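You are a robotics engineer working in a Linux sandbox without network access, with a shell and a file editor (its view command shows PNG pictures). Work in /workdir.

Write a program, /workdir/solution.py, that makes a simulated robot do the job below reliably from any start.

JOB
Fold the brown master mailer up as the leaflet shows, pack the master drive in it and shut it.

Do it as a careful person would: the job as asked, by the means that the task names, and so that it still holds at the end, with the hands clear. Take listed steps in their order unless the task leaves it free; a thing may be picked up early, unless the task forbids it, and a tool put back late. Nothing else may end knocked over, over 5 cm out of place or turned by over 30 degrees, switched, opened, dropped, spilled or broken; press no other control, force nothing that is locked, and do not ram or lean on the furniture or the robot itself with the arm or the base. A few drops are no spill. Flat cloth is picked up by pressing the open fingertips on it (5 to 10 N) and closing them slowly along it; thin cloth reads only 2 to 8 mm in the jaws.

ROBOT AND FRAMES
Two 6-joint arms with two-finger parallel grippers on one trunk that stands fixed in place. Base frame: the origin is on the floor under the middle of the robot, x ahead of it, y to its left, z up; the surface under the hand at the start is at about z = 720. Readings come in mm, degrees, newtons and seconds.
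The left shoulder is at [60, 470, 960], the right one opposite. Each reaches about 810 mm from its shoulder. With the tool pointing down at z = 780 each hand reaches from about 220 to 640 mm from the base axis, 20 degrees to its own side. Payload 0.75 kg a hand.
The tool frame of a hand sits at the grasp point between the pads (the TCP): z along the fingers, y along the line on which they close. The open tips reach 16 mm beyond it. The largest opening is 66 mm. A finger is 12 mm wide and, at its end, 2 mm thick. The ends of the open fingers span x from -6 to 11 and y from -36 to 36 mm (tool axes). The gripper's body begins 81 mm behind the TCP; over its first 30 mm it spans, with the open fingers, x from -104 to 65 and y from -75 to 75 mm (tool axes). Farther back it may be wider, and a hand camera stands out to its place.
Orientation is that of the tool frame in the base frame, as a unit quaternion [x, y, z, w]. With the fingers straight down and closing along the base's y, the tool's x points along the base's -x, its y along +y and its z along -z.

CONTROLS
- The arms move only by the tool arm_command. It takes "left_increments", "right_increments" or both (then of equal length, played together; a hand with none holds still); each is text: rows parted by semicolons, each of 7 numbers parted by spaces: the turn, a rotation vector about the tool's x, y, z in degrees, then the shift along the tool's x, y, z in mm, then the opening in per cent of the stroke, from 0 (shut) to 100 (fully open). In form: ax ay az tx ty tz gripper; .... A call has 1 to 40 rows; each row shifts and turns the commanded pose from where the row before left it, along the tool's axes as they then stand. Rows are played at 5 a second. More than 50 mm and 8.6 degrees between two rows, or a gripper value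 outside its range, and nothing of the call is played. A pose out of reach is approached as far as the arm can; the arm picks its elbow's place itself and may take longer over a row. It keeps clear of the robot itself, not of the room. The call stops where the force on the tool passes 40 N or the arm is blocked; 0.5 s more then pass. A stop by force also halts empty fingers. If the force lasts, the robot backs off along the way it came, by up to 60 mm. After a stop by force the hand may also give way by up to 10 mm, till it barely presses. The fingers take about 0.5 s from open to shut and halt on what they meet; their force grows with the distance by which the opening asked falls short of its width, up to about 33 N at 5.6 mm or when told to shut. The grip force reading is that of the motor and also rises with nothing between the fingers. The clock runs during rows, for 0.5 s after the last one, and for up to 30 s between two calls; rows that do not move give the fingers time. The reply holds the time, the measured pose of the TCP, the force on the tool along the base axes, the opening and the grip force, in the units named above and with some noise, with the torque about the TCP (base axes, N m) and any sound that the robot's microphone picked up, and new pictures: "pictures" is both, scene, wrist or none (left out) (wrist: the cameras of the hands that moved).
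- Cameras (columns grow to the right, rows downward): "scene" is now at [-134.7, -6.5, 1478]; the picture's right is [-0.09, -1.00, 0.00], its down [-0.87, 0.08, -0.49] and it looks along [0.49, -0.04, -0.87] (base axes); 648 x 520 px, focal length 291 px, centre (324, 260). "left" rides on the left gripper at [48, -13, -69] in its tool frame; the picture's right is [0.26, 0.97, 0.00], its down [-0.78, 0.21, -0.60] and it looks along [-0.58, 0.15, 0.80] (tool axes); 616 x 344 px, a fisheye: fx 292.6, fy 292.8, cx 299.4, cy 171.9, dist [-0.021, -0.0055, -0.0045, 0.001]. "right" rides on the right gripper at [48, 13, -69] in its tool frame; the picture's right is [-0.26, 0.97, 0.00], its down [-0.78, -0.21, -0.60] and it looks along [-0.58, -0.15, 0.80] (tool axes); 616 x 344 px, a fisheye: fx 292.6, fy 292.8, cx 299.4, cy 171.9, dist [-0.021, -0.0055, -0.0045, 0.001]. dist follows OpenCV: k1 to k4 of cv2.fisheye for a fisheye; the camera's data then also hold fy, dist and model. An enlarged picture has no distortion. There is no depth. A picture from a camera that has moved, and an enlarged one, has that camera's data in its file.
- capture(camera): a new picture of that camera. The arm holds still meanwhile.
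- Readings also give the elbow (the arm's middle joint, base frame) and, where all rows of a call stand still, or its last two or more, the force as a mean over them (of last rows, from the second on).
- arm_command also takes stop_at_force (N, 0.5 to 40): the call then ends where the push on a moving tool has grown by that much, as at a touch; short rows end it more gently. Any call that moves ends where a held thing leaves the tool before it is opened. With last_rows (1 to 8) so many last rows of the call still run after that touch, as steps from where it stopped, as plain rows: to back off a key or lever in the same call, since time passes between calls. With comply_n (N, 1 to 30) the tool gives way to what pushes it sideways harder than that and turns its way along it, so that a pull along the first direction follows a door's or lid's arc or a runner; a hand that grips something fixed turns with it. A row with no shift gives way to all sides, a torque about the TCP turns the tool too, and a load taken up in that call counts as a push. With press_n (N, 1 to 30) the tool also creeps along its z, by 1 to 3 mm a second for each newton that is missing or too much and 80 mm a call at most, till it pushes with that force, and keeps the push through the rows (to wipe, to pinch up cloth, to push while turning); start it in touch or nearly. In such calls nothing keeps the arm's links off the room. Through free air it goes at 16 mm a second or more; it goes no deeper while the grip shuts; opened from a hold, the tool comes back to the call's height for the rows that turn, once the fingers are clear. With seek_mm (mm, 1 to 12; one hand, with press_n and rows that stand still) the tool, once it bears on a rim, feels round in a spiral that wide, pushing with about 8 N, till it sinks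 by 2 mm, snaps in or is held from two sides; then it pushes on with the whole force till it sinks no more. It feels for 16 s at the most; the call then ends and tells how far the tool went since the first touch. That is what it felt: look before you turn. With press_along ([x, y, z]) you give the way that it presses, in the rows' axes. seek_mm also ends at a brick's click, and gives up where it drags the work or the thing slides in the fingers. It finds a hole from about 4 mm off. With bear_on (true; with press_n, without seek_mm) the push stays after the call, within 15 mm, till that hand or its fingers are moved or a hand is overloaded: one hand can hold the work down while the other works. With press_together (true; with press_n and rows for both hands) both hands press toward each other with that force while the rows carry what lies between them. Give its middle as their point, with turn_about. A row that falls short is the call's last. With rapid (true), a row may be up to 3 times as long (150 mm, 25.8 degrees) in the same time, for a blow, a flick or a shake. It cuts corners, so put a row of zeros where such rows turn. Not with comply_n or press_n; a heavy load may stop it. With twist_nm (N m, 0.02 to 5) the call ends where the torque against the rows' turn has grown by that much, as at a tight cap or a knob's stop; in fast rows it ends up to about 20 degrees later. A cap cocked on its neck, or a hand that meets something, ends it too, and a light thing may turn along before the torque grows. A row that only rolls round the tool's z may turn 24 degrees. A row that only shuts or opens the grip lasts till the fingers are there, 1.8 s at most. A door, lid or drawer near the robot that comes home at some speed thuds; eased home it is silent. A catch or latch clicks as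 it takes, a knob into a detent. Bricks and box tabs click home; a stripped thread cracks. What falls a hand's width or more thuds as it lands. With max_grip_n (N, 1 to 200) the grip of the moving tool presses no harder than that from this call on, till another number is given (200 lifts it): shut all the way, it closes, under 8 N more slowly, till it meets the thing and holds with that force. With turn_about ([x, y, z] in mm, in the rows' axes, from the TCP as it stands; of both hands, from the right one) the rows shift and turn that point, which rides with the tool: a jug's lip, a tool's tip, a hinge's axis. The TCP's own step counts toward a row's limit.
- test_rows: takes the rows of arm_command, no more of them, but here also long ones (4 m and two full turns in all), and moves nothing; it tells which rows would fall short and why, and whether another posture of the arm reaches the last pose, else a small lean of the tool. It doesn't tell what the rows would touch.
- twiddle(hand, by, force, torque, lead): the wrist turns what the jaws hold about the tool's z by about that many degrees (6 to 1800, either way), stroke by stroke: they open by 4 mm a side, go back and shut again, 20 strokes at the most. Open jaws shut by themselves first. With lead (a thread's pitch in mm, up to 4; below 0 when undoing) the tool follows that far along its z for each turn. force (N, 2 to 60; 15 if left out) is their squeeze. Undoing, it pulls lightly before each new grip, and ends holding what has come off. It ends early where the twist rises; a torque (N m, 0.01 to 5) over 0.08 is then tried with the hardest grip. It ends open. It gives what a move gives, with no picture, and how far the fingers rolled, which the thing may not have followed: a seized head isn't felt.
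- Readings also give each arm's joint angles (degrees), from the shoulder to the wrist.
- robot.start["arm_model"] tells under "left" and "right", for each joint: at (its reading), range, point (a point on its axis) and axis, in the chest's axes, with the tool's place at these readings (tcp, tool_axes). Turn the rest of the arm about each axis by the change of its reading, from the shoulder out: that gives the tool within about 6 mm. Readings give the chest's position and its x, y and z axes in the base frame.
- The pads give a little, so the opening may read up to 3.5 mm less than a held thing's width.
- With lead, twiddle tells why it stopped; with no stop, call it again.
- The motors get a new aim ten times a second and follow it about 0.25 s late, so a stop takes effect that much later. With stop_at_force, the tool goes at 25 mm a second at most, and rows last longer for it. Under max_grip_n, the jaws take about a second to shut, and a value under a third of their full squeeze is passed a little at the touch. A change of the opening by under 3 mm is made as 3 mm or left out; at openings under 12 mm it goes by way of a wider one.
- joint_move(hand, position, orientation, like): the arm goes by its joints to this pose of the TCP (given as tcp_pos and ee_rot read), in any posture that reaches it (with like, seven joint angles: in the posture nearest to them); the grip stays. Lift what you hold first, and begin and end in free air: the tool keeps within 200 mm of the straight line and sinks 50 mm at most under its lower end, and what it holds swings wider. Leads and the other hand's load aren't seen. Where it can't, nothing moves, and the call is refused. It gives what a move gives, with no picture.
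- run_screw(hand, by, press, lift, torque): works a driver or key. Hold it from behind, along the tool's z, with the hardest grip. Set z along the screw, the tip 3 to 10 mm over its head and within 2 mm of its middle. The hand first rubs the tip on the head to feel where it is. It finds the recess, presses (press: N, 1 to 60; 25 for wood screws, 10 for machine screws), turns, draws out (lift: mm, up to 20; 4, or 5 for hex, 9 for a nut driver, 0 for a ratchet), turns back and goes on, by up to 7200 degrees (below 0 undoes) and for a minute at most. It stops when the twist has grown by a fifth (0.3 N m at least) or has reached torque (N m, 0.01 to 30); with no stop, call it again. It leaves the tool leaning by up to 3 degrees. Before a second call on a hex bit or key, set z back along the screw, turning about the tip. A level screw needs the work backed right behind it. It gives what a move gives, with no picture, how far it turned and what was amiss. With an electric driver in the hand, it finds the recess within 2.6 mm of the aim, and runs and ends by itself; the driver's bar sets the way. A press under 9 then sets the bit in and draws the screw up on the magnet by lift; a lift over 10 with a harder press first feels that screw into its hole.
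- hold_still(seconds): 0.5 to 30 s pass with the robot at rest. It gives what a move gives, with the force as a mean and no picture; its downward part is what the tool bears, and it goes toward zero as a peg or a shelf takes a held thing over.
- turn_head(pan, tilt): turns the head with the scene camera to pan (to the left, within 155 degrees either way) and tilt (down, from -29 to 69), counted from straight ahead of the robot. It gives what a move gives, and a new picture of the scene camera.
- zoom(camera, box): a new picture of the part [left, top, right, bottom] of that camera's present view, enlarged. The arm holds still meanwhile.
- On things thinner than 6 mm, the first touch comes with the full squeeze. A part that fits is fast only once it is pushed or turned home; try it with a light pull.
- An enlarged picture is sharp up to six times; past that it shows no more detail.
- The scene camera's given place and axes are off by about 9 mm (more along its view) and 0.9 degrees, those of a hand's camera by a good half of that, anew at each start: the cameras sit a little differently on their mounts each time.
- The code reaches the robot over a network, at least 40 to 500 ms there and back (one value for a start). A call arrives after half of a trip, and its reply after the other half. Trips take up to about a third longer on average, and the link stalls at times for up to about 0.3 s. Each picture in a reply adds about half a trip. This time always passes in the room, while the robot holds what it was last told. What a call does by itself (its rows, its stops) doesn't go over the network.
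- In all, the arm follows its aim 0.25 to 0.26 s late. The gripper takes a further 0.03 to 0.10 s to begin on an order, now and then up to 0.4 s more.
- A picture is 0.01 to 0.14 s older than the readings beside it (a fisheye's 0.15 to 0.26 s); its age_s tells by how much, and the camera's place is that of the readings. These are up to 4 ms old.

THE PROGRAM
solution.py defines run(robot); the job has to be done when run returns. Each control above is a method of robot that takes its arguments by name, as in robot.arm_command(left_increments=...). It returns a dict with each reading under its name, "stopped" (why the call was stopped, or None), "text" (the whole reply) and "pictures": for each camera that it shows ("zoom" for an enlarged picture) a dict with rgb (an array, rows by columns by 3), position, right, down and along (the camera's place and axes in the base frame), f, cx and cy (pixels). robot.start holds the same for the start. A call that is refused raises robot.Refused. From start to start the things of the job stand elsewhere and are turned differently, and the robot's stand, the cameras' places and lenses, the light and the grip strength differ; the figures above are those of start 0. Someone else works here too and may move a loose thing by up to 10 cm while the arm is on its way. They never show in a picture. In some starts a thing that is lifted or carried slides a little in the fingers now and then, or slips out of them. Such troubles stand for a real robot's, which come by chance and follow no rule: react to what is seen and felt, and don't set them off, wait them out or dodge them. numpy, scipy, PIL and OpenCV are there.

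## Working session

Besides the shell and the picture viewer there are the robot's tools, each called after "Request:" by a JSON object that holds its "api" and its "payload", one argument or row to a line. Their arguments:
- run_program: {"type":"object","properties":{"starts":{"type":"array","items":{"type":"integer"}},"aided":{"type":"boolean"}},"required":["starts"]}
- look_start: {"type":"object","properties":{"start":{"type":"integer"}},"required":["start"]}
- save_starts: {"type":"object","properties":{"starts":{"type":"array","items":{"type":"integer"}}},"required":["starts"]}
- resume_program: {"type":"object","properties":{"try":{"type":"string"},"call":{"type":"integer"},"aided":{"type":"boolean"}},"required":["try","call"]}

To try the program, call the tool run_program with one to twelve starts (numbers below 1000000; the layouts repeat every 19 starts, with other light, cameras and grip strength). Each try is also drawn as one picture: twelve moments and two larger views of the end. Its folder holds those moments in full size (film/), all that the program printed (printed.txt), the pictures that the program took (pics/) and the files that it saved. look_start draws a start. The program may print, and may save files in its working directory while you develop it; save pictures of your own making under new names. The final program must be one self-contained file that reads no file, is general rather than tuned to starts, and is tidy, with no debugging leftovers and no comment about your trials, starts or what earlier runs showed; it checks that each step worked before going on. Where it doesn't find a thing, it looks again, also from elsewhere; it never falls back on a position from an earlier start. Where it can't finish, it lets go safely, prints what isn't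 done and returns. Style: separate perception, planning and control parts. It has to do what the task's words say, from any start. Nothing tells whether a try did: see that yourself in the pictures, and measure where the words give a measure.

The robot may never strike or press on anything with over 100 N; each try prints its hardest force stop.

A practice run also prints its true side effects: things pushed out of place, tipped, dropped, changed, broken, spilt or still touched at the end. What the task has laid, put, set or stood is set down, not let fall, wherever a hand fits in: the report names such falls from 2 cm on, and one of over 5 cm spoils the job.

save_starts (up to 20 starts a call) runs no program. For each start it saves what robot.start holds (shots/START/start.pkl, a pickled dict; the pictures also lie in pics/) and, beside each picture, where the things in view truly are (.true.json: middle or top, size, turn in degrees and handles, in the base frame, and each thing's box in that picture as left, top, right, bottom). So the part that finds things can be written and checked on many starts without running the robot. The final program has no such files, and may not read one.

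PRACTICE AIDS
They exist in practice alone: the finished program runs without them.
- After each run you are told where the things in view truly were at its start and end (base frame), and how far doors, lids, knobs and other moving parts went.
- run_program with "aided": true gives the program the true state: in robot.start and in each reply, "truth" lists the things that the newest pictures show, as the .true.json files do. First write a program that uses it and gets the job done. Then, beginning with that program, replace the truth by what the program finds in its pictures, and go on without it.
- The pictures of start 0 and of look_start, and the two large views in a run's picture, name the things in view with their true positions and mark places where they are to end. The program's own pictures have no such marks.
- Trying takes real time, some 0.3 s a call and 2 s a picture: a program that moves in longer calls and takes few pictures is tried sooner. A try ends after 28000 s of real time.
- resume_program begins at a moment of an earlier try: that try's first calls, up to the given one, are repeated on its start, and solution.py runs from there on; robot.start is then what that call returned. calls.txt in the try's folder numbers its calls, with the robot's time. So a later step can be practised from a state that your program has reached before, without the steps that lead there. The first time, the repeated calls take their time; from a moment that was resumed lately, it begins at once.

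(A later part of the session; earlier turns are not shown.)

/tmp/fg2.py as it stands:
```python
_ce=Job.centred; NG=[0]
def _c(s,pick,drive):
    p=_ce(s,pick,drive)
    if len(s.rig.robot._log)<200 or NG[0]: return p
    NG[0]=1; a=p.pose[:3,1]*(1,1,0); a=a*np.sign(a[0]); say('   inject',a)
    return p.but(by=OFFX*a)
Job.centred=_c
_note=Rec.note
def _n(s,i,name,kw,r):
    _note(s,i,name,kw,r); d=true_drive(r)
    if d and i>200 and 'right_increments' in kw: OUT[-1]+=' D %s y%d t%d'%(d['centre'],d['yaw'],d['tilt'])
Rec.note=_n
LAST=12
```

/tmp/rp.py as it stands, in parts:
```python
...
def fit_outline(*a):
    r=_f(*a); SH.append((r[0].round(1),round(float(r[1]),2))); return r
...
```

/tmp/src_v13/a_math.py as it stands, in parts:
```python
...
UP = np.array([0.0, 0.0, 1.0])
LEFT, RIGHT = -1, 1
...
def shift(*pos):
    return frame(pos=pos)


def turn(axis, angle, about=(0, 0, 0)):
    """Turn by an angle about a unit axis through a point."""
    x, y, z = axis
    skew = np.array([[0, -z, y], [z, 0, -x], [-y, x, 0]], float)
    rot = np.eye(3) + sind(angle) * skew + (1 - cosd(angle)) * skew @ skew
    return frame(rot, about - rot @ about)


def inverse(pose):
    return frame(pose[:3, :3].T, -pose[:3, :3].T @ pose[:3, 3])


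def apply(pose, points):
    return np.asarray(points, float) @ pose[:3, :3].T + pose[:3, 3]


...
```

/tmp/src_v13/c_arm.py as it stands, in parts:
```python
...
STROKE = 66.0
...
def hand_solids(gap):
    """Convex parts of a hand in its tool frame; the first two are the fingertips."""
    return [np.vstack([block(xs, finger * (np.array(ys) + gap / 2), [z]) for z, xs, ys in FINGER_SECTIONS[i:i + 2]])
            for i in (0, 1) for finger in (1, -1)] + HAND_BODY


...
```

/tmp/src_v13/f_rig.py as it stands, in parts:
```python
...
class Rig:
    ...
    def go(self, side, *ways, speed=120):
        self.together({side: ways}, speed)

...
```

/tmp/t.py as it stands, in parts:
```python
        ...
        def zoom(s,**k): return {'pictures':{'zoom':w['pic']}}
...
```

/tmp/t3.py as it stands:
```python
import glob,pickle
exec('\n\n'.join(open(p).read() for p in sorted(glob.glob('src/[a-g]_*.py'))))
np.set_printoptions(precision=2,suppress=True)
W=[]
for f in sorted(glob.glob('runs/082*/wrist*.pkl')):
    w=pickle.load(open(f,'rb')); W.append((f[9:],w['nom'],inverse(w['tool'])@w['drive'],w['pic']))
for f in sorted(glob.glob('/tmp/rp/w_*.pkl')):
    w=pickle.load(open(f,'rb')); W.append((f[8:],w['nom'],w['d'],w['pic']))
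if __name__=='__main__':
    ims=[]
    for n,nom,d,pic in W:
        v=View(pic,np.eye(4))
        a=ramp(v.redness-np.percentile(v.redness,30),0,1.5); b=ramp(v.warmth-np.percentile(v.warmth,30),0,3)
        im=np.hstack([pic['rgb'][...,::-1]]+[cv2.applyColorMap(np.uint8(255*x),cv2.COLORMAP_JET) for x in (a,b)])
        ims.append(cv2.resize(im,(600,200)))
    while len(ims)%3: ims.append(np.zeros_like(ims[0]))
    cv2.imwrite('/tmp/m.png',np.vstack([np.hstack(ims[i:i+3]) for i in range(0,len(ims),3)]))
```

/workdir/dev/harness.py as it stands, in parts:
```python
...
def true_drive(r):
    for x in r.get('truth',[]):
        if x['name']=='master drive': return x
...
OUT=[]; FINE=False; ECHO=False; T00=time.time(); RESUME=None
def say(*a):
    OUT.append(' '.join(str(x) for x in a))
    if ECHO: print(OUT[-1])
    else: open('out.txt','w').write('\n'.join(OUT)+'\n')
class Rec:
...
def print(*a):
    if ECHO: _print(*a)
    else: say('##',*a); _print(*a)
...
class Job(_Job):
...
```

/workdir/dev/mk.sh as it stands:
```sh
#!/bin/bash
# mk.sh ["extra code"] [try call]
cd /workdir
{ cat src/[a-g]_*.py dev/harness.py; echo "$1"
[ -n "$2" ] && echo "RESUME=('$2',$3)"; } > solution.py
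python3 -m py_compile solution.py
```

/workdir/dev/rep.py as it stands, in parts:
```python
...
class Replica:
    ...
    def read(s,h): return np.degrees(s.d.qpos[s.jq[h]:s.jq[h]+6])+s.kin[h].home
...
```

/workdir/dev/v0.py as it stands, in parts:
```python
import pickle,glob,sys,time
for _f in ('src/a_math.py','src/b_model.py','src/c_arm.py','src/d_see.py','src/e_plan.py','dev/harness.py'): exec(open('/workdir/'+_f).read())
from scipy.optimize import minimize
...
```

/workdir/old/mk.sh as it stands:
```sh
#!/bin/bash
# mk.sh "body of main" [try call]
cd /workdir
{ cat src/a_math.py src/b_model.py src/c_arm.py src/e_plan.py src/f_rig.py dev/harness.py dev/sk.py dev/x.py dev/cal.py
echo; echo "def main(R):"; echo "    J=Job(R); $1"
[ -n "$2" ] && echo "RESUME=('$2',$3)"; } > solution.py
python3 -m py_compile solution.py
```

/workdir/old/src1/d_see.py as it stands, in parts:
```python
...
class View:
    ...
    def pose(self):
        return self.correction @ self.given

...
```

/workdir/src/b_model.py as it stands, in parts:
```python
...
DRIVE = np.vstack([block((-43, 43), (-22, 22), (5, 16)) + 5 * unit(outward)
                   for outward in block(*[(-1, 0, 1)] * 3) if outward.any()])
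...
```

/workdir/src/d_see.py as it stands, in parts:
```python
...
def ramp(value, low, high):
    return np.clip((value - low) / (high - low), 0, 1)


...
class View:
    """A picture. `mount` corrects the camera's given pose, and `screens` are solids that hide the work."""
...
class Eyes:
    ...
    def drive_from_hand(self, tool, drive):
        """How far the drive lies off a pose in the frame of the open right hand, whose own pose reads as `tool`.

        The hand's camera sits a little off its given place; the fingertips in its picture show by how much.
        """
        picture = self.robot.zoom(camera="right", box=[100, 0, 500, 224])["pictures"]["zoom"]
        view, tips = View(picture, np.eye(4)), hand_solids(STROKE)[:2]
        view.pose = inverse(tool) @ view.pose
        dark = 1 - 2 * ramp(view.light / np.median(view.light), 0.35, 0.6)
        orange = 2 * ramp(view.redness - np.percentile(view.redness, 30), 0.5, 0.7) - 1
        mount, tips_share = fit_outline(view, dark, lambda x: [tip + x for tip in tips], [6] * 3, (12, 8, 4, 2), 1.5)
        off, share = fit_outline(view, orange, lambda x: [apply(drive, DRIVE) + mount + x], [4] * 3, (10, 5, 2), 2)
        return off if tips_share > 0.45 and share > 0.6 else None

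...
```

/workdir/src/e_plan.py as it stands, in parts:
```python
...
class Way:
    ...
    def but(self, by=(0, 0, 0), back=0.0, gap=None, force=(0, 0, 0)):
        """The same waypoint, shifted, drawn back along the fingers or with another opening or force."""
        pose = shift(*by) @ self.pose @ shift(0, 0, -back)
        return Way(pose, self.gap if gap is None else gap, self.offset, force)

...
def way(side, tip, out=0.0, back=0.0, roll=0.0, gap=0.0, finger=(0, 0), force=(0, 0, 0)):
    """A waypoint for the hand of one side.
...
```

View /tmp/m.png

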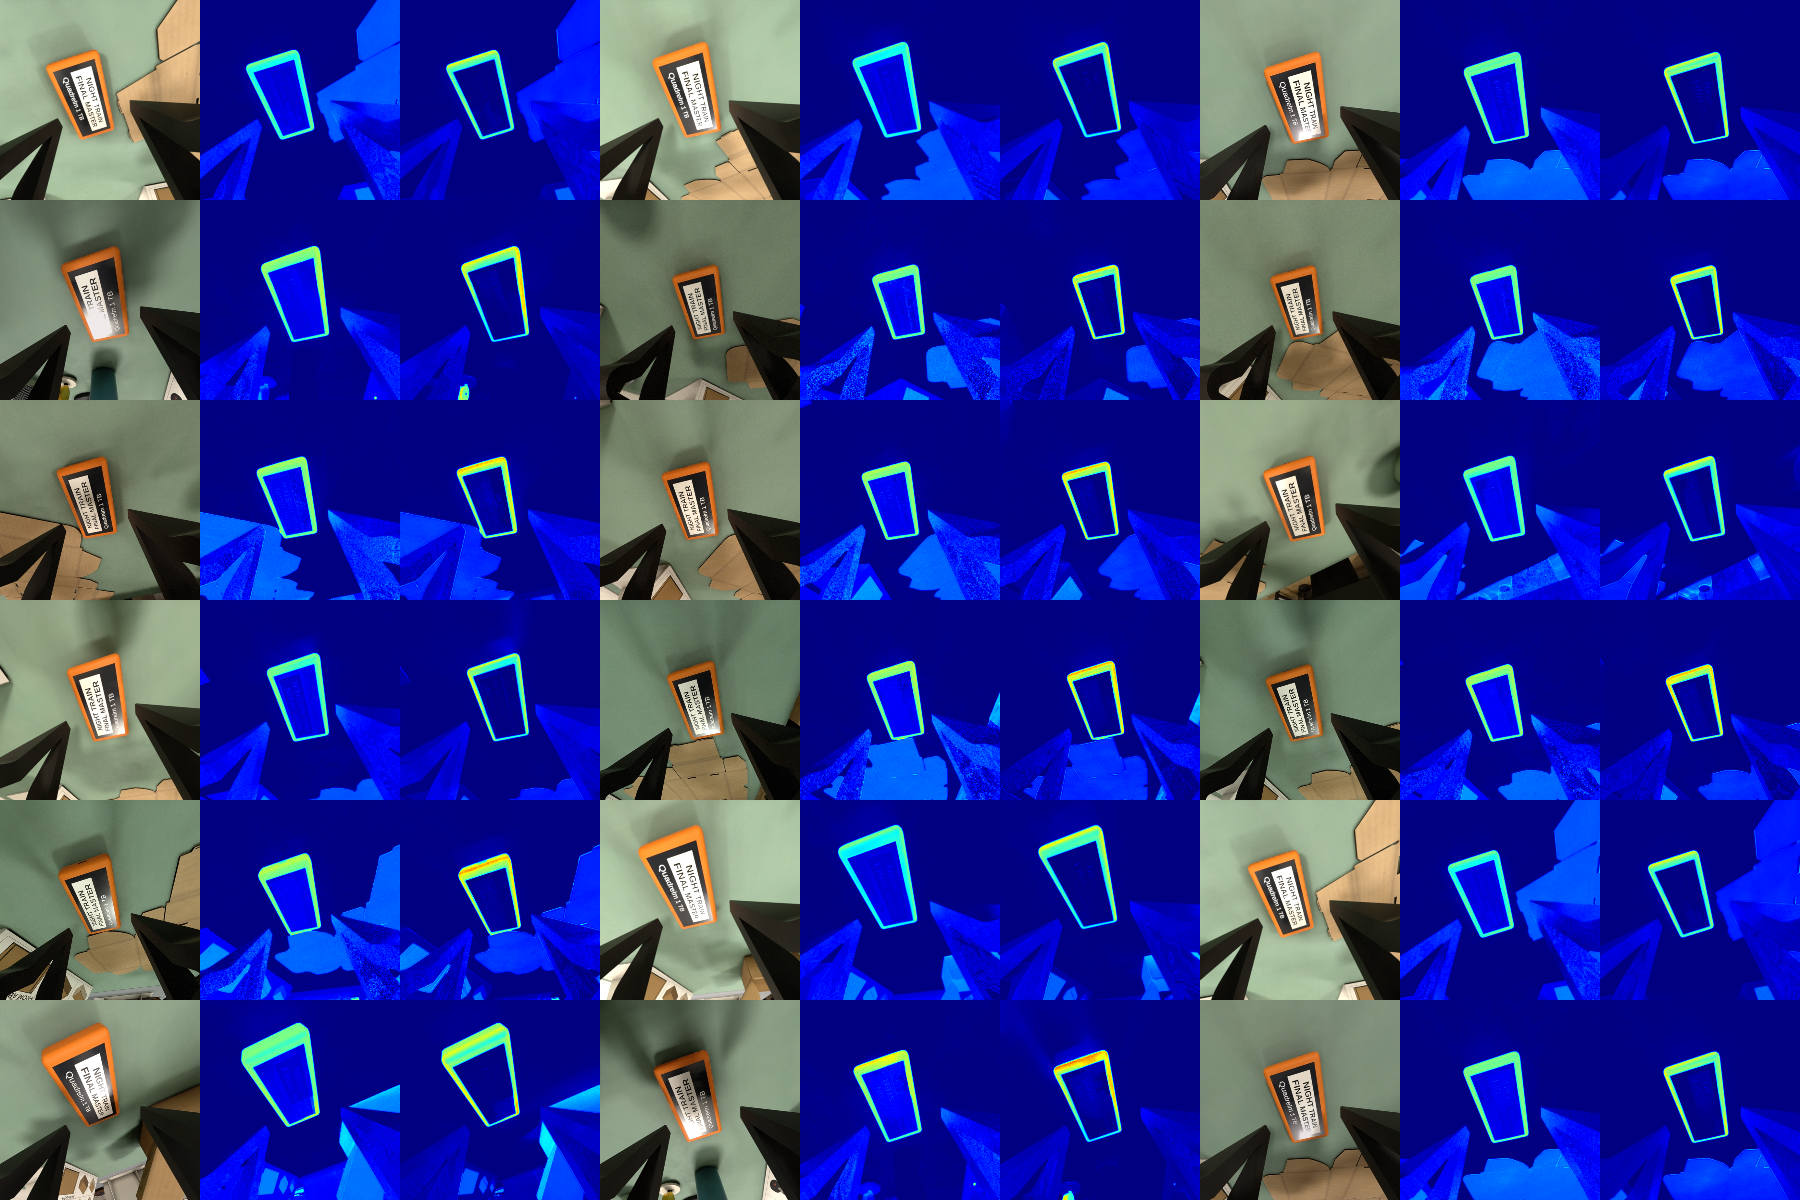

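```bash
cd /workdir && cat > /tmp/t4.py <<'E'
exec(open('/tmp/t3.py').read().replace("__name__=='__main__'","0"))
np.set_printoptions(precision=1,suppress=True)
def fit(pic,tool,drive,mode):
    view, tips = View(pic, np.eye(4)), hand_solids(STROKE)[:2]
    view.pose = inverse(tool) @ view.pose
    dark = 1 - 2 * ramp(view.light / np.median(view.light), 0.35, 0.6)
    r=view.redness - np.percentile(view.redness, 30); w=view.warmth-np.percentile(view.warmth,30)
    orange=2*[ramp(r,.5,.7),ramp(w,.7,1.1),ramp(r+w,1.15,1.7)][mode]-1
    mount, ts = fit_outline(view, dark, lambda x: [tip + x for tip in tips], [6] * 3, (12, 8, 4, 2), 1.5)
    off, share = fit_outline(view, orange, lambda x: [apply(drive, DRIVE) + mount + x], [4] * 3, (10, 5, 2), 2)
    return '%s %.2f'%(off,share)
for n,nom,d,pic in W:
    print(n[-22:],' | '.join(fit(pic,nom,d,m) for m in range(3)),'||',' '.join(fit(pic,nom,d@x,1)[-4:] for x in (shift(0,7,0),shift(0,-7,0),shift(30,0,0),shift(0,25,0),turn(UP,12))))
E
python3 /tmp/t4.py
```

```text
start5002/wrist35.pkl [-1.1 -3.9 -0.4] 0.99 | [-1.  -3.8 -0.9] 1.00 | [-1.  -3.8 -1. ] 1.00 || 1.00 1.00 0.51 0.21 0.40
start5002/wrist47.pkl [ 3.1 -1.4 -2.6] 0.72 | [ 3.2 -1.3 -2.9] 1.00 | [ 3.2 -1.3 -2.9] 1.00 || 1.00 1.00 0.47 0.23 0.29
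start5003/wrist35.pkl [-0.3  0.6 -1.2] 1.00 | [-0.2  0.7 -1.6] 1.00 | [-0.2  0.7 -1.6] 1.00 || 1.00 1.00 0.43 0.22 0.31
start5003/wrist47.pkl [-0.9 -0.9 -1.9] 1.00 | [-0.8 -0.9 -2.3] 1.00 | [-0.8 -0.9 -2.3] 1.00 || 1.00 1.00 0.42 0.23 0.30
start5004/wrist35.pkl [-1.2  1.2  2.4] 1.00 | [-1.   1.2  1.7] 1.00 | [-1.   1.2  1.7] 1.00 || 1.00 1.00 0.49 0.25 0.38
start5004/wrist47.pkl [ 0.1 -0.8  1.1] 1.00 | [ 0.4 -0.7  0.3] 1.00 | [ 0.4 -0.7  0.3] 1.00 || 1.00 1.00 0.43 0.22 0.29
start5006/wrist35.pkl [0.9 0.1 2.9] 0.99 | [1.  0.3 2.3] 0.98 | [1.  0.3 2.3] 0.98 || 0.98 0.98 0.43 0.23 0.28
start5006/wrist47.pkl [-1.3  0.2  3.5] 1.00 | [-1.2  0.3  2.9] 1.00 | [-1.2  0.3  2.9] 1.00 || 1.00 1.00 0.42 0.21 0.25
start5007/wrist36.pkl [-4.4 -0.8 -1.2] 1.00 | [-4.2 -0.7 -1.9] 1.00 | [-4.3 -0.7 -1.9] 1.00 || 1.00 1.00 0.42 0.21 0.32
start5007/wrist48.pkl [-1.4  3.5 -1.9] 1.00 | [-1.3  3.5 -2.4] 1.00 | [-1.3  3.5 -2.4] 1.00 || 1.00 1.00 0.39 0.20 0.30
start5011/wrist35.pkl [3.6 0.5 0.1] 1.00 | [ 3.8  0.5 -0.6] 1.00 | [ 3.8  0.5 -0.6] 1.00 || 1.00 1.00 0.47 0.21 0.35
start5011/wrist61.pkl [ 2.8 -0.9 -0.7] 1.00 | [ 3.  -0.8 -1.3] 1.00 | [ 3.  -0.8 -1.3] 1.00 || 1.00 1.00 0.50 0.24 0.41
start5011/wrist73.pkl [ 2.2 -0.4 -1.2] 1.00 | [ 2.4 -0.4 -1.9] 1.00 | [ 2.4 -0.4 -1.8] 1.00 || 1.00 1.00 0.45 0.21 0.33
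_083_start5002_222.pkl [ 2.7 -2.   0.2] 0.59 | [ 2.9 -1.9  0.2] 1.00 | [ 2.9 -1.9  0.2] 1.00 || 1.00 1.00 0.54 0.22 0.31
w_083_start5002_35.pkl [-1.  -4.   0.2] 0.96 | [-0.9 -3.9 -0.3] 1.00 | [-0.9 -3.9 -0.3] 1.00 || 1.00 1.00 0.52 0.20 0.41
_083_start5003_214.pkl [ 1.7 -0.7 -0.3] 1.00 | [ 1.7 -0.6 -0.7] 1.00 | [ 1.7 -0.6 -0.7] 1.00 || 1.00 1.00 0.50 0.22 0.28
_083_start5003_237.pkl [-0.5 -0.1 -0.1] 0.97 | [-0.4 -0.1 -0.5] 0.99 | [-0.4 -0.1 -0.5] 1.00 || 0.99 0.99 0.51 0.23 0.40
w_083_start5003_35.pkl [ 0.1  0.2 -1. ] 1.00 | [ 0.2  0.3 -1.6] 1.00 | [ 0.2  0.3 -1.6] 1.00 || 1.00 1.00 0.43 0.21 0.32
```

```bash
cd /workdir && python3 - <<'E'
p='src/d_see.py'; s=open(p).read()
s=s.replace("orange = 2 * ramp(view.redness - np.percentile(view.redness, 30), 0.5, 0.7) - 1","orange = 2 * ramp(view.warmth - np.percentile(view.warmth, 30), 0.7, 1.1) - 1")
s=s.replace("return off if tips_share > 0.45 and share > 0.6 else None","return off if tips_share > 0.45 and share > 0.7 else None")
open(p,'w').write(s)
E
ls runs/081_start5002 runs/080_start5002; sed -n '/^219 /,/^226 /p' runs/080_start5002/out.txt | cut -c1-160; grep -E "^2(2[0-9])" runs/081_start5002/printed.txt | head -12 | cut -c1-160
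dev/mk.sh "$(cat /tmp/fg2.py; echo OFFX=-4)" 083_start5002 222
```

```text
runs/080_start5002:
calls.txt
film
film.png
looks.pkl
out.txt
pics
printed.txt
rec.pkl
solution.py

runs/081_start5002:
calls.txt
film
film.png
pics
printed.txt
solution.py
```

Request:
{"api": "resume_program", "payload": {
  "try": "083_start5002",
  "call": 222,
  "aided": true
}}

```text
start 5002: the program ran to its end; ended at 643 s after 10 calls; force stops 0; side effects: none; picture: runs/084_start5002/film.png
truly, at the start (base frame, mm): brown master mailer middle [351.0, -3.0, 721.0], turned -66.0 degrees; master drive middle [392.0, -247.0, 730.0], turned 13.0 degrees; brown master mailer inside top [355.0, -2.0, 723.0], turned -66.0 degrees; brown master mailer left outer wall middle [305.0, 102.0, 721.0], turned to -0.0 degrees (shut 90.0, open 0.0); brown master mailer left back ear middle [382.0, 130.0, 721.0], turned to 0.0 degrees (shut 90.0, open 0.0); microphone sleeve middle [450.0, -445.0, 768.0], turned -90.0 degrees; brown master mailer left wall top middle [293.0, 129.0, 721.0], turned to 0.0 degrees (shut 90.0, open 0.0); brown master mailer back wall middle [427.0, 30.0, 721.0], turned to -0.0 degrees (shut 90.0, open 0.0); brown master mailer left inner wall middle [281.0, 156.0, 721.0], turned to 0.0 degrees (shut 90.0, open 0.0); brown master mailer left front ear middle [232.0, 64.0, 721.0], turned to -0.0 degrees (shut 90.0, open 0.0); brown master mailer front wall middle [276.0, -37.0, 721.0], turned to 0.0 degrees (shut 90.0, open 0.0); brown master mailer left lid wing middle [464.0, 151.0, 721.0], turned to 0.0 degrees (shut 90.0, open 0.0); microphone capsule middle [360.0, -445.0, 745.0], turned -90.0 degrees; microphone grille middle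 [270.0, -445.0, 753.0], turned -90.0 degrees; brown master mailer lid middle [502.0, 63.0, 721.0], turned to -0.0 degrees (shut 90.0, open 0.0); brown master mailer right outer wall middle [398.0, -109.0, 721.0], turned to -0.0 degrees (shut 90.0, open 0.0)
truly, at the end (base frame, mm): brown master mailer middle [356.0, 52.0, 721.0], turned -88.0 degrees; master drive middle [360.0, 51.0, 733.0], turned 91.0 degrees; brown master mailer inside top [360.0, 52.0, 723.0], turned -88.0 degrees; brown master mailer left lid wing middle [435.0, 128.0, 829.0], turned to 100.2 degrees (shut 90.0, open 0.0); microphone grille middle [270.0, -445.0, 753.0], turned -90.0 degrees; brown master mailer left wall top middle [353.0, 138.0, 775.0], turned to 79.5 degrees (shut 90.0, open 0.0); brown master mailer left outer wall middle [353.0, 141.0, 748.0], turned to 89.6 degrees (shut 90.0, open 0.0); brown master mailer left front ear middle [322.0, 137.0, 747.0], turned to 89.5 degrees (shut 90.0, open 0.0); microphone capsule middle [360.0, -445.0, 745.0], turned -90.0 degrees; brown master mailer left inner wall middle [354.0, 134.0, 750.0], turned to 99.6 degrees (shut 90.0, open 0.0); brown master mailer left back ear middle [386.0, 138.0, 747.0], turned to 89.5 degrees (shut 90.0, open 0.0); microphone sleeve middle [450.0, -445.0, 768.0], turned -90.0 degrees; brown master mailer right wall top middle [358.0, -33.0, 775.0], turned to 80.4 degrees (shut 90.0, open 0.0); brown master mailer right lid wing middle [439.0, -18.0, 829.0], turned to 102.5 degrees (shut 90.0, open 0.0); brown master mailer right front ear middle [326.0, -34.0, 747.0], turned to 89.5 degrees (shut 90.0, open 0.0); brown master mailer right outer wall middle [358.0, -36.0, 748.0], turned to 89.5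 degrees (shut 90.0, open 0.0)
truly, parts that move: brown master mailer left outer wall turns from 90 (shut) to 0 (open) degrees: -0 at the start, -0.1 to 90.5 on the way, 89.6 at the end; brown master mailer left back ear turns from 90 (shut) to 0 (open) degrees: 0 at the start, -31.2 to 161.3 on the way, 89.5 at the end; brown master mailer left wall top turns from 90 (shut) to 0 (open) degrees: 0 at the start, 0 to 99.5 on the way, 79.5 at the end; brown master mailer back wall turns from 90 (shut) to 0 (open) degrees: -0 at the start, -0.1 to 92.4 on the way, 89 at the end; brown master mailer left inner wall turns from 90 (shut) to 0 (open) degrees: 0 at the start, 0 to 101.7 on the way, 99.6 at the end; brown master mailer left front ear turns from 90 (shut) to 0 (open) degrees: -0 at the start, -22.4 to 158.6 on the way, 89.5 at the end; brown master mailer front wall turns from 90 (shut) to 0 (open) degrees: 0 at the start, -0.1 to 146.2 on the way, 90.1 at the end; brown master mailer left lid wing turns from 90 (shut) to 0 (open) degrees: 0 at the start, -35.4 to 172 on the way, 100.2 at the end
The mailer is folded, packed and shut.
```

```bash
cd /workdir; awk '/^221 /{f=1} f' runs/084_start5002/out.txt | head -40 | cut -c1-200; echo; cat runs/081_start5002/printed.txt | head -20 | cut -c1-200; tail -30 runs/080_start5002/out.txt | cut -c1-160
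```

```text
221 594 f |r 289 131 47 e -1 -2 -4 F 0 -1 -0 o66  D [496.0, -242.0, 730.0] y91 t0
   hand [ 2.9 -1.9  0.2]
   inject [ 1.  0. -0.]
223 620 f |r 292 132 4 e -1 1 -2 F -2 3 -1 o66  D [496.0, -242.0, 730.0] y91 t0
224 622 f |r 292 132 4 e -1 2 -2 F -2 5 -2 o49  D [493.0, -242.0, 731.0] y91 t0
225 625 f |r 157 -5 18 e 0 -1 -5 F 2 -2 3 o49  D [354.0, -109.0, 745.0] y92 t0
   see 226 sh 0.99 d(-0.7 1.5 -0.1) 
227 630 f |r 0 1 19 e 2 -2 -7 F -1 -1 -0 o49  D [358.0, 47.0, 746.0] y92 t1
228 632 f (357 53 -89) |r 0 3 6 e -2 2 -3 F -4 2 -9 o49  D [361.0, 51.0, 733.0] y91 t0
229 636 f (356 52 -88) lid=-42 |r 0 5 112 e -1 3 -2 F 1 0 3 o50  D [360.0, 51.0, 733.0] y91 t0
230 642 f |r 311 -55 236 e 0 -1 -4 F 1 -3 -0 o65  D [360.0, 51.0, 733.0] y91 t0
   see 231 sh 0.98 d(-1.3 1.6 -0.3) lid -45/-42
   drive 360.7 52.0 -89 ([360.0, 51.0, 733.0], -89.0, 0)
## The mailer is folded, packed and shut.

start [502.5, -241.3, 752.7] [0.72, -0.682, -0.076, -0.099] [4.0, 0.0, 8.2] 65.5 [([508.0, -243.0, 746.0], 91.0, 44)]
Traceback (most recent call last):
  File "solution.py", line 7, in run
    show('scene', robot.zoom(camera='scene', box=[380, 200, 480, 280]))
    ~~~~^^^^^^^^^^^^^^^^^^^^^^^^^^^^^^^^^^^^^^^^^^^^^^^^^^^^^^^^^^^^^^^
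  File "solution.py", line 3, in show
    print(tag, r['right_tcp_pos'], r['right_ee_rot'], r['right_wrist_force'], r['right_opening'],
               ~^^^^^^^^^^^^^^^^^
KeyError: 'right_tcp_pos'
203 541 wing (363 52 -87 t1) lid=-6 rw=100 |r 153.3 52.1 149.2 e 0.2 -0.4 0.0 F 2.4 -3.5 1.1 o54 
   see 204 sh 0.98 d(-0.7 1.4 -0.2) rw 96/100
205 544 tuck (363 52 -87) |r 94.6 72.3 227.3 e 1.0 -0.1 -1.1 F -3.6 3.2 0.6 o64 
206 548 tuck tuck=2 |r 10.5 70.5 181.8 e -1.0 1.6 -1.8 F 2.3 -2.9 -2.8 o2 
207 552 tuck (365 53 -87) B=87 lid=-75 tuck=117 |r 10.6 152.1 91.5 e -2.6 1.2 2.6 F -1.1 -0.4 -3.8 o2 
208 556 hold 
209 560 tuck (365 52 -87) B=89 lid=-44 tuck=68 |r 39.9 101.9 199.3 e 1.2 -2.9 -0.7 F 3.2 -3.5 0.0 o40 
210 562 tuck |r 148.7 71.4 220.6 e 0.4 -2.4 0.6 F 2.8 -4.0 0.7 o40 
   see 211 sh 1.00 d(-1.4 1.1 -0.3) lid -48/-44 tuck 72/68
212 564 join 
213 567 let_go (364 52 -87) |l -140.4 -41.2 121.7 e 1.6 -1.7 0.8 F -3.2 -0.8 1.6 o36 
214 574 withdraw |l -269.3 -39.4 242.4 e 1.1 0.6 2.4 F -0.5 -0.1 1.1 o64 |r 308.4 -70.7 241.0 e -0.3 -0.2 1.0 F 1.6 -2.8 -0.6 o64 
   see 215 sh 0.98 d(-0.7 1.1 -0.2) lid -47/-44
   drive None ([494.0, -243.0, 730.0], -89.0, 0)
   drive 491.5 -237.9 -90 ([494.0, -243.0, 730.0], -89.0, 0)
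   drive 491.5 -237.9 -90 ([494.0, -243.0, 730.0], -89.0, 0)
222 584 carry_drive |r 296.8 115.6 116.1 e 0.7 3.3 0.1 F -1.4 2.8 -1.0 o64 
223 586 carry_drive |r 298.1 111.6 49.9 e 2.0 -0.7 -1.1 F 1.2 -0.4 -1.1 o64 
   drive 491.7 -238.4 -90 ([494.0, -243.0, 730.0], -89.0, 0)
225 588 grip_drive |r 297.4 111.6 5.2 e 1.4 -0.7 -0.8 F -1.6 3.4 -1.2 o64 
226 590 grip_drive |r 297.4 112.9 5.3 e 1.4 0.6 -0.7 F -1.3 3.3 -2.5 o49 
227 593 carry |r 155.4 -6.0 23.2 e -1.8 -1.8 0.2 F -1.5 2.5 1.2 o49 
   see 228 sh 0.99 d(-0.3 1.4 -0.1) 
229 598 carry |r 3.5 -2.9 17.4 e 4.3 -5.1 -8.6 F -3.9 3.9 -0.7 o49 
230 600 set_down |r -1.0 1.8 7.9 e -0.3 -0.6 -1.1 F -3.6 4.5 -5.7 o49 
231 603 set_down (366 52 -86) |r -1.6 1.3 114.5 e -0.6 1.2 0.5 F 2.3 -1.1 2.8 o50 
232 609 withdraw |r 306.8 -77.3 240.7 e -0.5 -0.2 0.7 F 1.7 -1.8 0.2 o65 
   see 233 sh 0.99 d(-0.5 1.2 -0.4) lid -47/-43
   drive 370.2 50.9 -86 ([370.0, 50.0, 733.0], -86.0, 0)
## The mailer is folded, packed and shut.
```

```bash
cd /workdir && cat > /tmp/fg3.py <<'E'
_ce=Job.centred; NG=[0]
def _c(s,pick,drive):
    p=_ce(s,pick,drive)
    if len(s.rig.robot._log)<200 or NG[0]: return p
    NG[0]=1; a=p.pose[:3,1]*(1,1,0); a=a*np.sign(a[0]); say('   inject',a)
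    spot=p.but(by=-10*a)
    s.rig.go(RIGHT,spot.but(by=28*UP),spot,speed=60)
    for k in range(1,9):
        s.rig.go(RIGHT,spot.but(by=5*k*a+8*UP),speed=30)
        d=true_drive(s.rig.robot.zoom(camera='scene',box=[300,130,560,340])); say('   now',d['centre'],d['tilt'])
        if d['tilt']>80: break
    here=s.rig.way(RIGHT); s.rig.go(RIGHT,here.but(by=-4*a),here.but(by=-4*a+60*UP),speed=30)
    d=true_drive(s.rig.robot.zoom(camera='scene',box=[300,130,560,340])); say('   now',d['centre'],d['tilt'])
    p=p.but(by=(d['centre'][0]-496-8,0,0)); s.rig.go(RIGHT,p.but(by=60*UP))
    return p
Job.centred=_c
_note=Rec.note
def _n(s,i,name,kw,r):
    _note(s,i,name,kw,r); d=true_drive(r)
    if d and i>200 and 'right_increments' in kw: OUT[-1]+=' D %s y%d t%d'%(d['centre'],d['yaw'],d['tilt'])
Rec.note=_n
LAST=12
E
dev/mk.sh "$(cat /tmp/fg3.py)" 083_start5002 222
```

```text
(no output)
```

Request:
{"api": "resume_program", "payload": {
  "try": "083_start5002",
  "call": 222,
  "aided": true
}}

```text
start 5002: the program ran to its end; ended at 663 s after 32 calls; force stops 0; side effects: none; picture: runs/085_start5002/film.png
truly, at the start (base frame, mm): brown master mailer middle [351.0, -3.0, 721.0], turned -66.0 degrees; master drive middle [392.0, -247.0, 730.0], turned 13.0 degrees; brown master mailer inside top [355.0, -2.0, 723.0], turned -66.0 degrees; brown master mailer left outer wall middle [305.0, 102.0, 721.0], turned to -0.0 degrees (shut 90.0, open 0.0); brown master mailer left back ear middle [382.0, 130.0, 721.0], turned to 0.0 degrees (shut 90.0, open 0.0); microphone sleeve middle [450.0, -445.0, 768.0], turned -90.0 degrees; brown master mailer left wall top middle [293.0, 129.0, 721.0], turned to 0.0 degrees (shut 90.0, open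 0.0); brown master mailer back wall middle [427.0, 30.0, 721.0], turned to -0.0 degrees (shut 90.0, open 0.0); brown master mailer left inner wall middle [281.0, 156.0, 721.0], turned to 0.0 degrees (shut 90.0, open 0.0); brown master mailer left front ear middle [232.0, 64.0, 721.0], turned to -0.0 degrees (shut 90.0, open 0.0); brown master mailer front wall middle [276.0, -37.0, 721.0], turned to 0.0 degrees (shut 90.0, open 0.0); brown master mailer left lid wing middle [464.0, 151.0, 721.0], turned to 0.0 degrees (shut 90.0, open 0.0); microphone capsule middle [360.0, -445.0, 745.0], turned -90.0 degrees; microphone grille middle [270.0, -445.0, 753.0], turned -90.0 degrees; brown master mailer lid middle [502.0, 63.0, 721.0], turned to -0.0 degrees (shut 90.0, open 0.0); brown master mailer right outer wall middle [398.0, -109.0, 721.0], turned to -0.0 degrees (shut 90.0, open 0.0)
truly, at the end (base frame, mm): brown master mailer middle [361.0, 56.0, 721.0], turned -92.0 degrees; master drive middle [359.0, 51.0, 733.0], turned 91.0 degrees; brown master mailer inside top [365.0, 56.0, 723.0], turned -92.0 degrees; brown master mailer left wall top middle [363.0, 142.0, 775.0], turned to 79.5 degrees (shut 90.0, open 0.0); brown master mailer left lid wing middle [445.0, 128.0, 828.0], turned to 100.2 degrees (shut 90.0, open 0.0); microphone grille middle [270.0, -445.0, 753.0], turned -90.0 degrees; brown master mailer left outer wall middle [363.0, 145.0, 748.0], turned to 89.6 degrees (shut 90.0, open 0.0); brown master mailer left inner wall middle [363.0, 138.0, 750.0], turned to 99.6 degrees (shut 90.0, open 0.0); microphone capsule middle [360.0, -445.0, 745.0], turned -90.0 degrees; brown master mailer left back ear middle [395.0, 141.0, 747.0], turned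 to 89.5 degrees (shut 90.0, open 0.0); microphone sleeve middle [450.0, -445.0, 768.0], turned -90.0 degrees; brown master mailer right wall top middle [358.0, -29.0, 775.0], turned to 80.4 degrees (shut 90.0, open 0.0); brown master mailer right lid wing middle [441.0, -19.0, 828.0], turned to 102.5 degrees (shut 90.0, open 0.0); brown master mailer right outer wall middle [358.0, -32.0, 748.0], turned to 89.5 degrees (shut 90.0, open 0.0); brown master mailer right front ear middle [326.0, -28.0, 747.0], turned to 89.5 degrees (shut 90.0, open 0.0); brown master mailer right inner wall middle [358.0, -25.0, 750.0], turned to 98.7 degrees (shut 90.0, open 0.0)
truly, parts that move: brown master mailer left outer wall turns from 90 (shut) to 0 (open) degrees: -0 at the start, -0 to 89.6 on the way, 89.6 at the end; brown master mailer left back ear turns from 90 (shut) to 0 (open) degrees: 0 at the start, 0 to 89.5 on the way, 89.5 at the end; brown master mailer left wall top turns from 90 (shut) to 0 (open) degrees: 0 at the start, 0 to 79.5 on the way, 79.5 at the end; brown master mailer back wall turns from 90 (shut) to 0 (open) degrees: -0 at the start, -0 to 89.2 on the way, 89.2 at the end; brown master mailer left inner wall turns from 90 (shut) to 0 (open) degrees: 0 at the start, 0 to 99.6 on the way, 99.6 at the end; brown master mailer left front ear turns from 90 (shut) to 0 (open) degrees: -0 at the start, -0 to -0 on the way, -0 at the end; brown master mailer front wall turns from 90 (shut) to 0 (open) degrees: 0 at the start, 0 to 90.1 on the way, 90 at the end; brown master mailer left lid wing turns from 90 (shut) to 0 (open) degrees: 0 at the start, 0 to 100.2 on the way, 100.2 at the end
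The mailer is folded, packed and shut.
```

```bash
cd /workdir; awk '/^221 /{f=1} f' runs/085_start5002/out.txt | head -60 | cut -c1-160
```

```text
221 594 f |r 289 131 47 e -1 -2 -4 F 0 -1 -0 o66  D [496.0, -242.0, 730.0] y91 t0
   hand [ 2.9 -1.9  0.2]
   inject [ 1.  0. -0.]
223 616 f |r 292 140 17 e -1 15 11 F -1 -5 -11 o66  D [512.0, -242.0, 747.0] y91 t48
224 618 f |r 292 136 20 e -1 7 6 F 0 0 -2 o66  D [506.0, -242.0, 744.0] y91 t36
   now [506.0, -242.0, 744.0] 36
226 619 f |r 292 140 17 e -1 5 3 F -1 1 -5 o66  D [509.0, -242.0, 746.0] y91 t43
   now [509.0, -242.0, 746.0] 43
228 621 f |r 292 143 14 e -1 3 -0 F -1 1 -4 o66  D [513.0, -242.0, 748.0] y91 t52
   now [513.0, -242.0, 748.0] 52
230 622 f |r 292 145 12 e -1 0 -2 F -1 3 -1 o66  D [517.0, -242.0, 749.0] y91 t61
   now [517.0, -242.0, 749.0] 61
232 624 f |r 292 147 10 e -1 -2 -4 F -1 5 -1 o66  D [503.0, -242.0, 742.0] y90 t29
   now [503.0, -242.0, 742.0] 29
234 626 f |r 291 152 10 e -2 -2 -4 F -1 4 -1 o66  D [508.0, -242.0, 742.0] y89 t29
   now [508.0, -242.0, 742.0] 29
236 627 f |r 292 157 11 e -2 -2 -3 F -1 4 -1 o66  D [513.0, -242.0, 742.0] y89 t29
   now [513.0, -242.0, 742.0] 29
238 629 f |r 292 162 10 e -2 -2 -4 F -2 4 -1 o66  D [518.0, -242.0, 741.0] y89 t26
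   now [518.0, -242.0, 741.0] 26
240 632 f |r 292 160 72 e -1 0 -2 F 0 -1 2 o66  D [514.0, -243.0, 730.0] y91 t0
   now [514.0, -243.0, 730.0] 0
242 634 f |r 292 143 63 e -1 -2 -3 F 2 -4 2 o66  D [514.0, -243.0, 730.0] y91 t0
243 636 f |r 291 157 16 e -3 13 10 F 0 -3 -11 o66  D [529.0, -243.0, 746.0] y91 t46
244 638 f |r 292 156 18 e -1 17 12 F -2 -5 -12 o66  D [531.0, -243.0, 748.0] y91 t53
245 640 f |r 292 148 4 e -1 -1 -2 F -1 3 -1 o66  D [512.0, -243.0, 730.0] y91 t0
246 642 f |r 292 150 4 e -1 0 -2 F -1 5 -2 o49  D [511.0, -243.0, 730.0] y90 t0
247 645 f |r 157 -6 16 e 1 -2 -7 F 2 -2 4 o49  D [353.0, -111.0, 742.0] y91 t1
   see 248 sh 0.99 d(-0.9 1.6 -0.2) 
249 650 f |r 1 -1 21 e 2 -3 -5 F 0 0 -1 o49  D [356.0, 46.0, 744.0] y91 t0
250 652 f (361 57 -92) |r 3 -4 11 e -3 0 2 F -4 1 -11 o49  D [359.0, 51.0, 733.0] y91 t0
251 656 f (361 56 -92) |r 5 -2 113 e 0 1 -1 F 2 -2 2 o50  D [359.0, 51.0, 733.0] y91 t0
252 662 f |r 317 -43 238 e -1 -1 -2 F 2 -2 -1 o64  D [359.0, 51.0, 733.0] y91 t0
   see 253 sh 0.99 d(-1.5 1.7 -0.3) lid -46/-43
   drive 360.6 52.1 -90 ([359.0, 51.0, 733.0], -89.0, 0)
## The mailer is folded, packed and shut.
```

```bash
cd /workdir && cat > /tmp/fg4.py <<'E'
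_ce=Job.centred; NG=[0]
def _c(s,pick,drive):
    p=_ce(s,pick,drive)
    if len(s.rig.robot._log)<200 or NG[0]: return p
    NG[0]=1; a=p.pose[:3,1]*(1,1,0); a=a*np.sign(a[0]); say('   inject',a)
    spot=p.but(by=-10*a)
    s.rig.go(RIGHT,spot.but(by=28*UP),spot,speed=60)
    spot=spot.but(by=16*a+5*UP)
    s.rig.go(RIGHT,spot,spot.but(gap=0),spot.but(gap=0),speed=30)
    s.rig.go(RIGHT,spot.but(gap=60),spot.but(gap=60),spot.but(by=45*UP))
    return spot.but(by=-5*UP)
Job.centred=_c
_note=Rec.note
def _n(s,i,name,kw,r):
    _note(s,i,name,kw,r); d=true_drive(r)
    if d and i>200 and 'right_increments' in kw: OUT[-1]+=' D %s y%d t%d'%(d['centre'],d['yaw'],d['tilt'])
Rec.note=_n
LAST=12
E
dev/mk.sh "$(cat /tmp/fg4.py)" 083_start5002 222
```

```text
(no output)
```

Request:
{"api": "resume_program", "payload": {
  "try": "083_start5002",
  "call": 222,
  "aided": true
}}

```text
start 5002: the program ran to its end; ended at 686 s after 36 calls; force stops 0; side effects: none; picture: runs/086_start5002/film.png
truly, at the start (base frame, mm): brown master mailer middle [351.0, -3.0, 721.0], turned -66.0 degrees; master drive middle [392.0, -247.0, 730.0], turned 13.0 degrees; brown master mailer inside top [355.0, -2.0, 723.0], turned -66.0 degrees; brown master mailer left outer wall middle [305.0, 102.0, 721.0], turned to -0.0 degrees (shut 90.0, open 0.0); brown master mailer left back ear middle [382.0, 130.0, 721.0], turned to 0.0 degrees (shut 90.0, open 0.0); microphone sleeve middle [450.0, -445.0, 768.0], turned -90.0 degrees; brown master mailer left wall top middle [293.0, 129.0, 721.0], turned to 0.0 degrees (shut 90.0, open 0.0); brown master mailer back wall middle [427.0, 30.0, 721.0], turned to -0.0 degrees (shut 90.0, open 0.0); brown master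 mailer left inner wall middle [281.0, 156.0, 721.0], turned to 0.0 degrees (shut 90.0, open 0.0); brown master mailer left front ear middle [232.0, 64.0, 721.0], turned to -0.0 degrees (shut 90.0, open 0.0); brown master mailer front wall middle [276.0, -37.0, 721.0], turned to 0.0 degrees (shut 90.0, open 0.0); brown master mailer left lid wing middle [464.0, 151.0, 721.0], turned to 0.0 degrees (shut 90.0, open 0.0); microphone capsule middle [360.0, -445.0, 745.0], turned -90.0 degrees; microphone grille middle [270.0, -445.0, 753.0], turned -90.0 degrees; brown master mailer lid middle [502.0, 63.0, 721.0], turned to -0.0 degrees (shut 90.0, open 0.0); brown master mailer right outer wall middle [398.0, -109.0, 721.0], turned to -0.0 degrees (shut 90.0, open 0.0)
truly, at the end (base frame, mm): brown master mailer middle [357.0, 50.0, 721.0], turned -88.0 degrees; master drive middle [360.0, 50.0, 733.0], turned 92.0 degrees; brown master mailer inside top [361.0, 50.0, 723.0], turned -88.0 degrees; brown master mailer left lid wing middle [436.0, 127.0, 828.0], turned to 100.2 degrees (shut 90.0, open 0.0); brown master mailer left wall top middle [354.0, 135.0, 775.0], turned to 79.5 degrees (shut 90.0, open 0.0); microphone grille middle [270.0, -445.0, 753.0], turned -90.0 degrees; brown master mailer left outer wall middle [353.0, 139.0, 748.0], turned to 89.6 degrees (shut 90.0, open 0.0); brown master mailer left inner wall middle [354.0, 131.0, 750.0], turned to 99.6 degrees (shut 90.0, open 0.0); brown master mailer left back ear middle [386.0, 136.0, 747.0], turned to 89.5 degrees (shut 90.0, open 0.0); microphone capsule middle [360.0, -445.0, 745.0], turned -90.0 degrees; brown master mailer right wall top middle [360.0, -35.0, 775.0], turned to 80.4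 degrees (shut 90.0, open 0.0); microphone sleeve middle [450.0, -445.0, 768.0], turned -90.0 degrees; brown master mailer right lid wing middle [441.0, -20.0, 828.0], turned to 102.5 degrees (shut 90.0, open 0.0); brown master mailer right outer wall middle [360.0, -38.0, 748.0], turned to 89.5 degrees (shut 90.0, open 0.0); brown master mailer right inner wall middle [359.0, -31.0, 750.0], turned to 98.7 degrees (shut 90.0, open 0.0); brown master mailer tuck flap middle [479.0, 54.0, 875.0], turned to 67.4 degrees (shut 90.0, open 0.0)
truly, parts that move: brown master mailer left outer wall turns from 90 (shut) to 0 (open) degrees: -0 at the start, -0 to 89.6 on the way, 89.6 at the end; brown master mailer left back ear turns from 90 (shut) to 0 (open) degrees: 0 at the start, 0 to 89.5 on the way, 89.5 at the end; brown master mailer left wall top turns from 90 (shut) to 0 (open) degrees: 0 at the start, 0 to 79.5 on the way, 79.5 at the end; brown master mailer back wall turns from 90 (shut) to 0 (open) degrees: -0 at the start, -0 to 89.1 on the way, 89.1 at the end; brown master mailer left inner wall turns from 90 (shut) to 0 (open) degrees: 0 at the start, 0 to 99.6 on the way, 99.6 at the end; brown master mailer left front ear turns from 90 (shut) to 0 (open) degrees: -0 at the start, -0 to -0 on the way, -0 at the end; brown master mailer front wall turns from 90 (shut) to 0 (open) degrees: 0 at the start, 0 to 90.1 on the way, 90 at the end; brown master mailer left lid wing turns from 90 (shut) to 0 (open) degrees: 0 at the start, 0 to 100.2 on the way, 100.2 at the end
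packing the drive: the fingers missed the drive
The mailer is folded, packed and shut.
```

```bash
cd /workdir && awk '/^221 /{f=1} f' runs/086_start5002/out.txt | head -60 | cut -c1-160
```

```text
221 594 f |r 289 131 47 e -1 -2 -4 F 0 -1 -0 o66  D [496.0, -242.0, 730.0] y91 t0
   hand [ 2.9 -1.9  0.2]
   inject [ 1.  0. -0.]
223 620 f |r 293 140 16 e 0 15 10 F -1 -5 -11 o66  D [511.0, -242.0, 747.0] y91 t47
224 623 f |r 293 140 7 e 0 -1 -4 F -1 1 -2 o19  D [501.0, -244.0, 747.0] y87 t90
225 625 f |r 293 141 52 e 0 0 -4 F 0 0 3 o66  D [501.0, -244.0, 747.0] y87 t90
226 627 f |r 292 142 3 e -1 1 -3 F -1 3 -1 o66  D [501.0, -244.0, 747.0] y87 t90
227 629 f |r 292 142 3 e -2 2 -3 F -1 2 -1 o19  D [503.0, -244.0, 747.0] y87 t90
228 633 f |r 292 96 38 e -1 -1 -4 F 2 -4 3 o66  D [466.0, -242.0, 731.0] y87 t0
## packing the drive: the fingers missed the drive
229 635 f |l -268 -37 245 e 3 2 5 F 0 0 -0 o64 
230 637 f |l -282 -37 288 e 2 1 -0 F 0 0 2 o64 
231 638 f |l -282 -37 289 e 2 2 1 F 0 0 2 o64 
232 639 f |l -268 -40 240 e 3 -1 0 F 0 0 -2 o64 
233 640 f |r 292 95 39 e -1 -2 -3 F 2 -3 2 o66  D [466.0, -242.0, 730.0] y87 t0
234 642 f |r 302 97 87 e -1 1 -4 F 0 0 2 o66  D [466.0, -242.0, 730.0] y87 t0
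235 644 f |r 304 96 148 e 1 0 -2 F -1 -1 2 o66  D [466.0, -242.0, 730.0] y87 t0
236 648 f |r 308 -54 237 e -1 -2 -3 F 2 -2 0 o66  D [466.0, -242.0, 730.0] y87 t0
   see 237 sh 0.99 d(-1.3 1.5 -0.3) lid -46/-43
238 650 f |l -268 -41 238 e 3 -2 -2 F 0 0 -0 o64 |r 308 -55 237 e -1 -3 -3 F 0 -3 1 o66  D [466.0, -242.0, 730.0] y87 t0
   see 239 sh 0.99 d(-1.2 1.5 -0.3) lid -46/-43
   drive None ([466.0, -242.0, 730.0], 87.0, 0)
   drive 464.4 -236.8 87 ([466.0, -242.0, 730.0], 87.0, 0)
   drive 464.4 -236.8 87 ([466.0, -242.0, 730.0], 87.0, 0)
246 660 f |r 289 103 113 e -1 0 -3 F 0 2 -0 o50  D [466.0, -242.0, 730.0] y87 t0
247 662 f |r 288 100 49 e -1 -3 -2 F 1 -1 -2 o66  D [466.0, -242.0, 730.0] y87 t0
   hand [ 2.8 -2.3  0.5]
249 664 f |r 290 103 4 e -2 -2 -2 F -1 1 -2 o66  D [466.0, -242.0, 730.0] y87 t0
250 666 f |r 290 104 4 e -2 -1 -2 F -2 3 -2 o49  D [464.0, -242.0, 730.0] y87 t0
251 669 f |r 155 -5 19 e -1 -1 -4 F -3 2 -0 o49  D [354.0, -109.0, 746.0] y92 t0
   see 252 sh 0.99 d(-0.8 1.6 -0.1) 
253 674 f |r -1 0 20 e 0 -3 -6 F 0 0 -1 o49  D [357.0, 48.0, 747.0] y92 t1
254 676 f (356 51 -89) |r -3 1 6 e -3 0 -3 F 2 -1 -11 o49  D [359.0, 51.0, 733.0] y91 t0
255 679 f (357 50 -88) |r -1 1 113 e 0 0 -1 F 1 0 2 o50  D [360.0, 50.0, 733.0] y92 t0
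256 685 f |r 306 -59 238 e -2 -1 -2 F 1 -2 -0 o65  D [360.0, 50.0, 733.0] y92 t0
   see 257 sh 0.99 d(-1.3 1.6 -0.2) 
   drive 360.3 51.8 -88 ([360.0, 50.0, 733.0], -88.0, 0)
## The mailer is folded, packed and shut.
```

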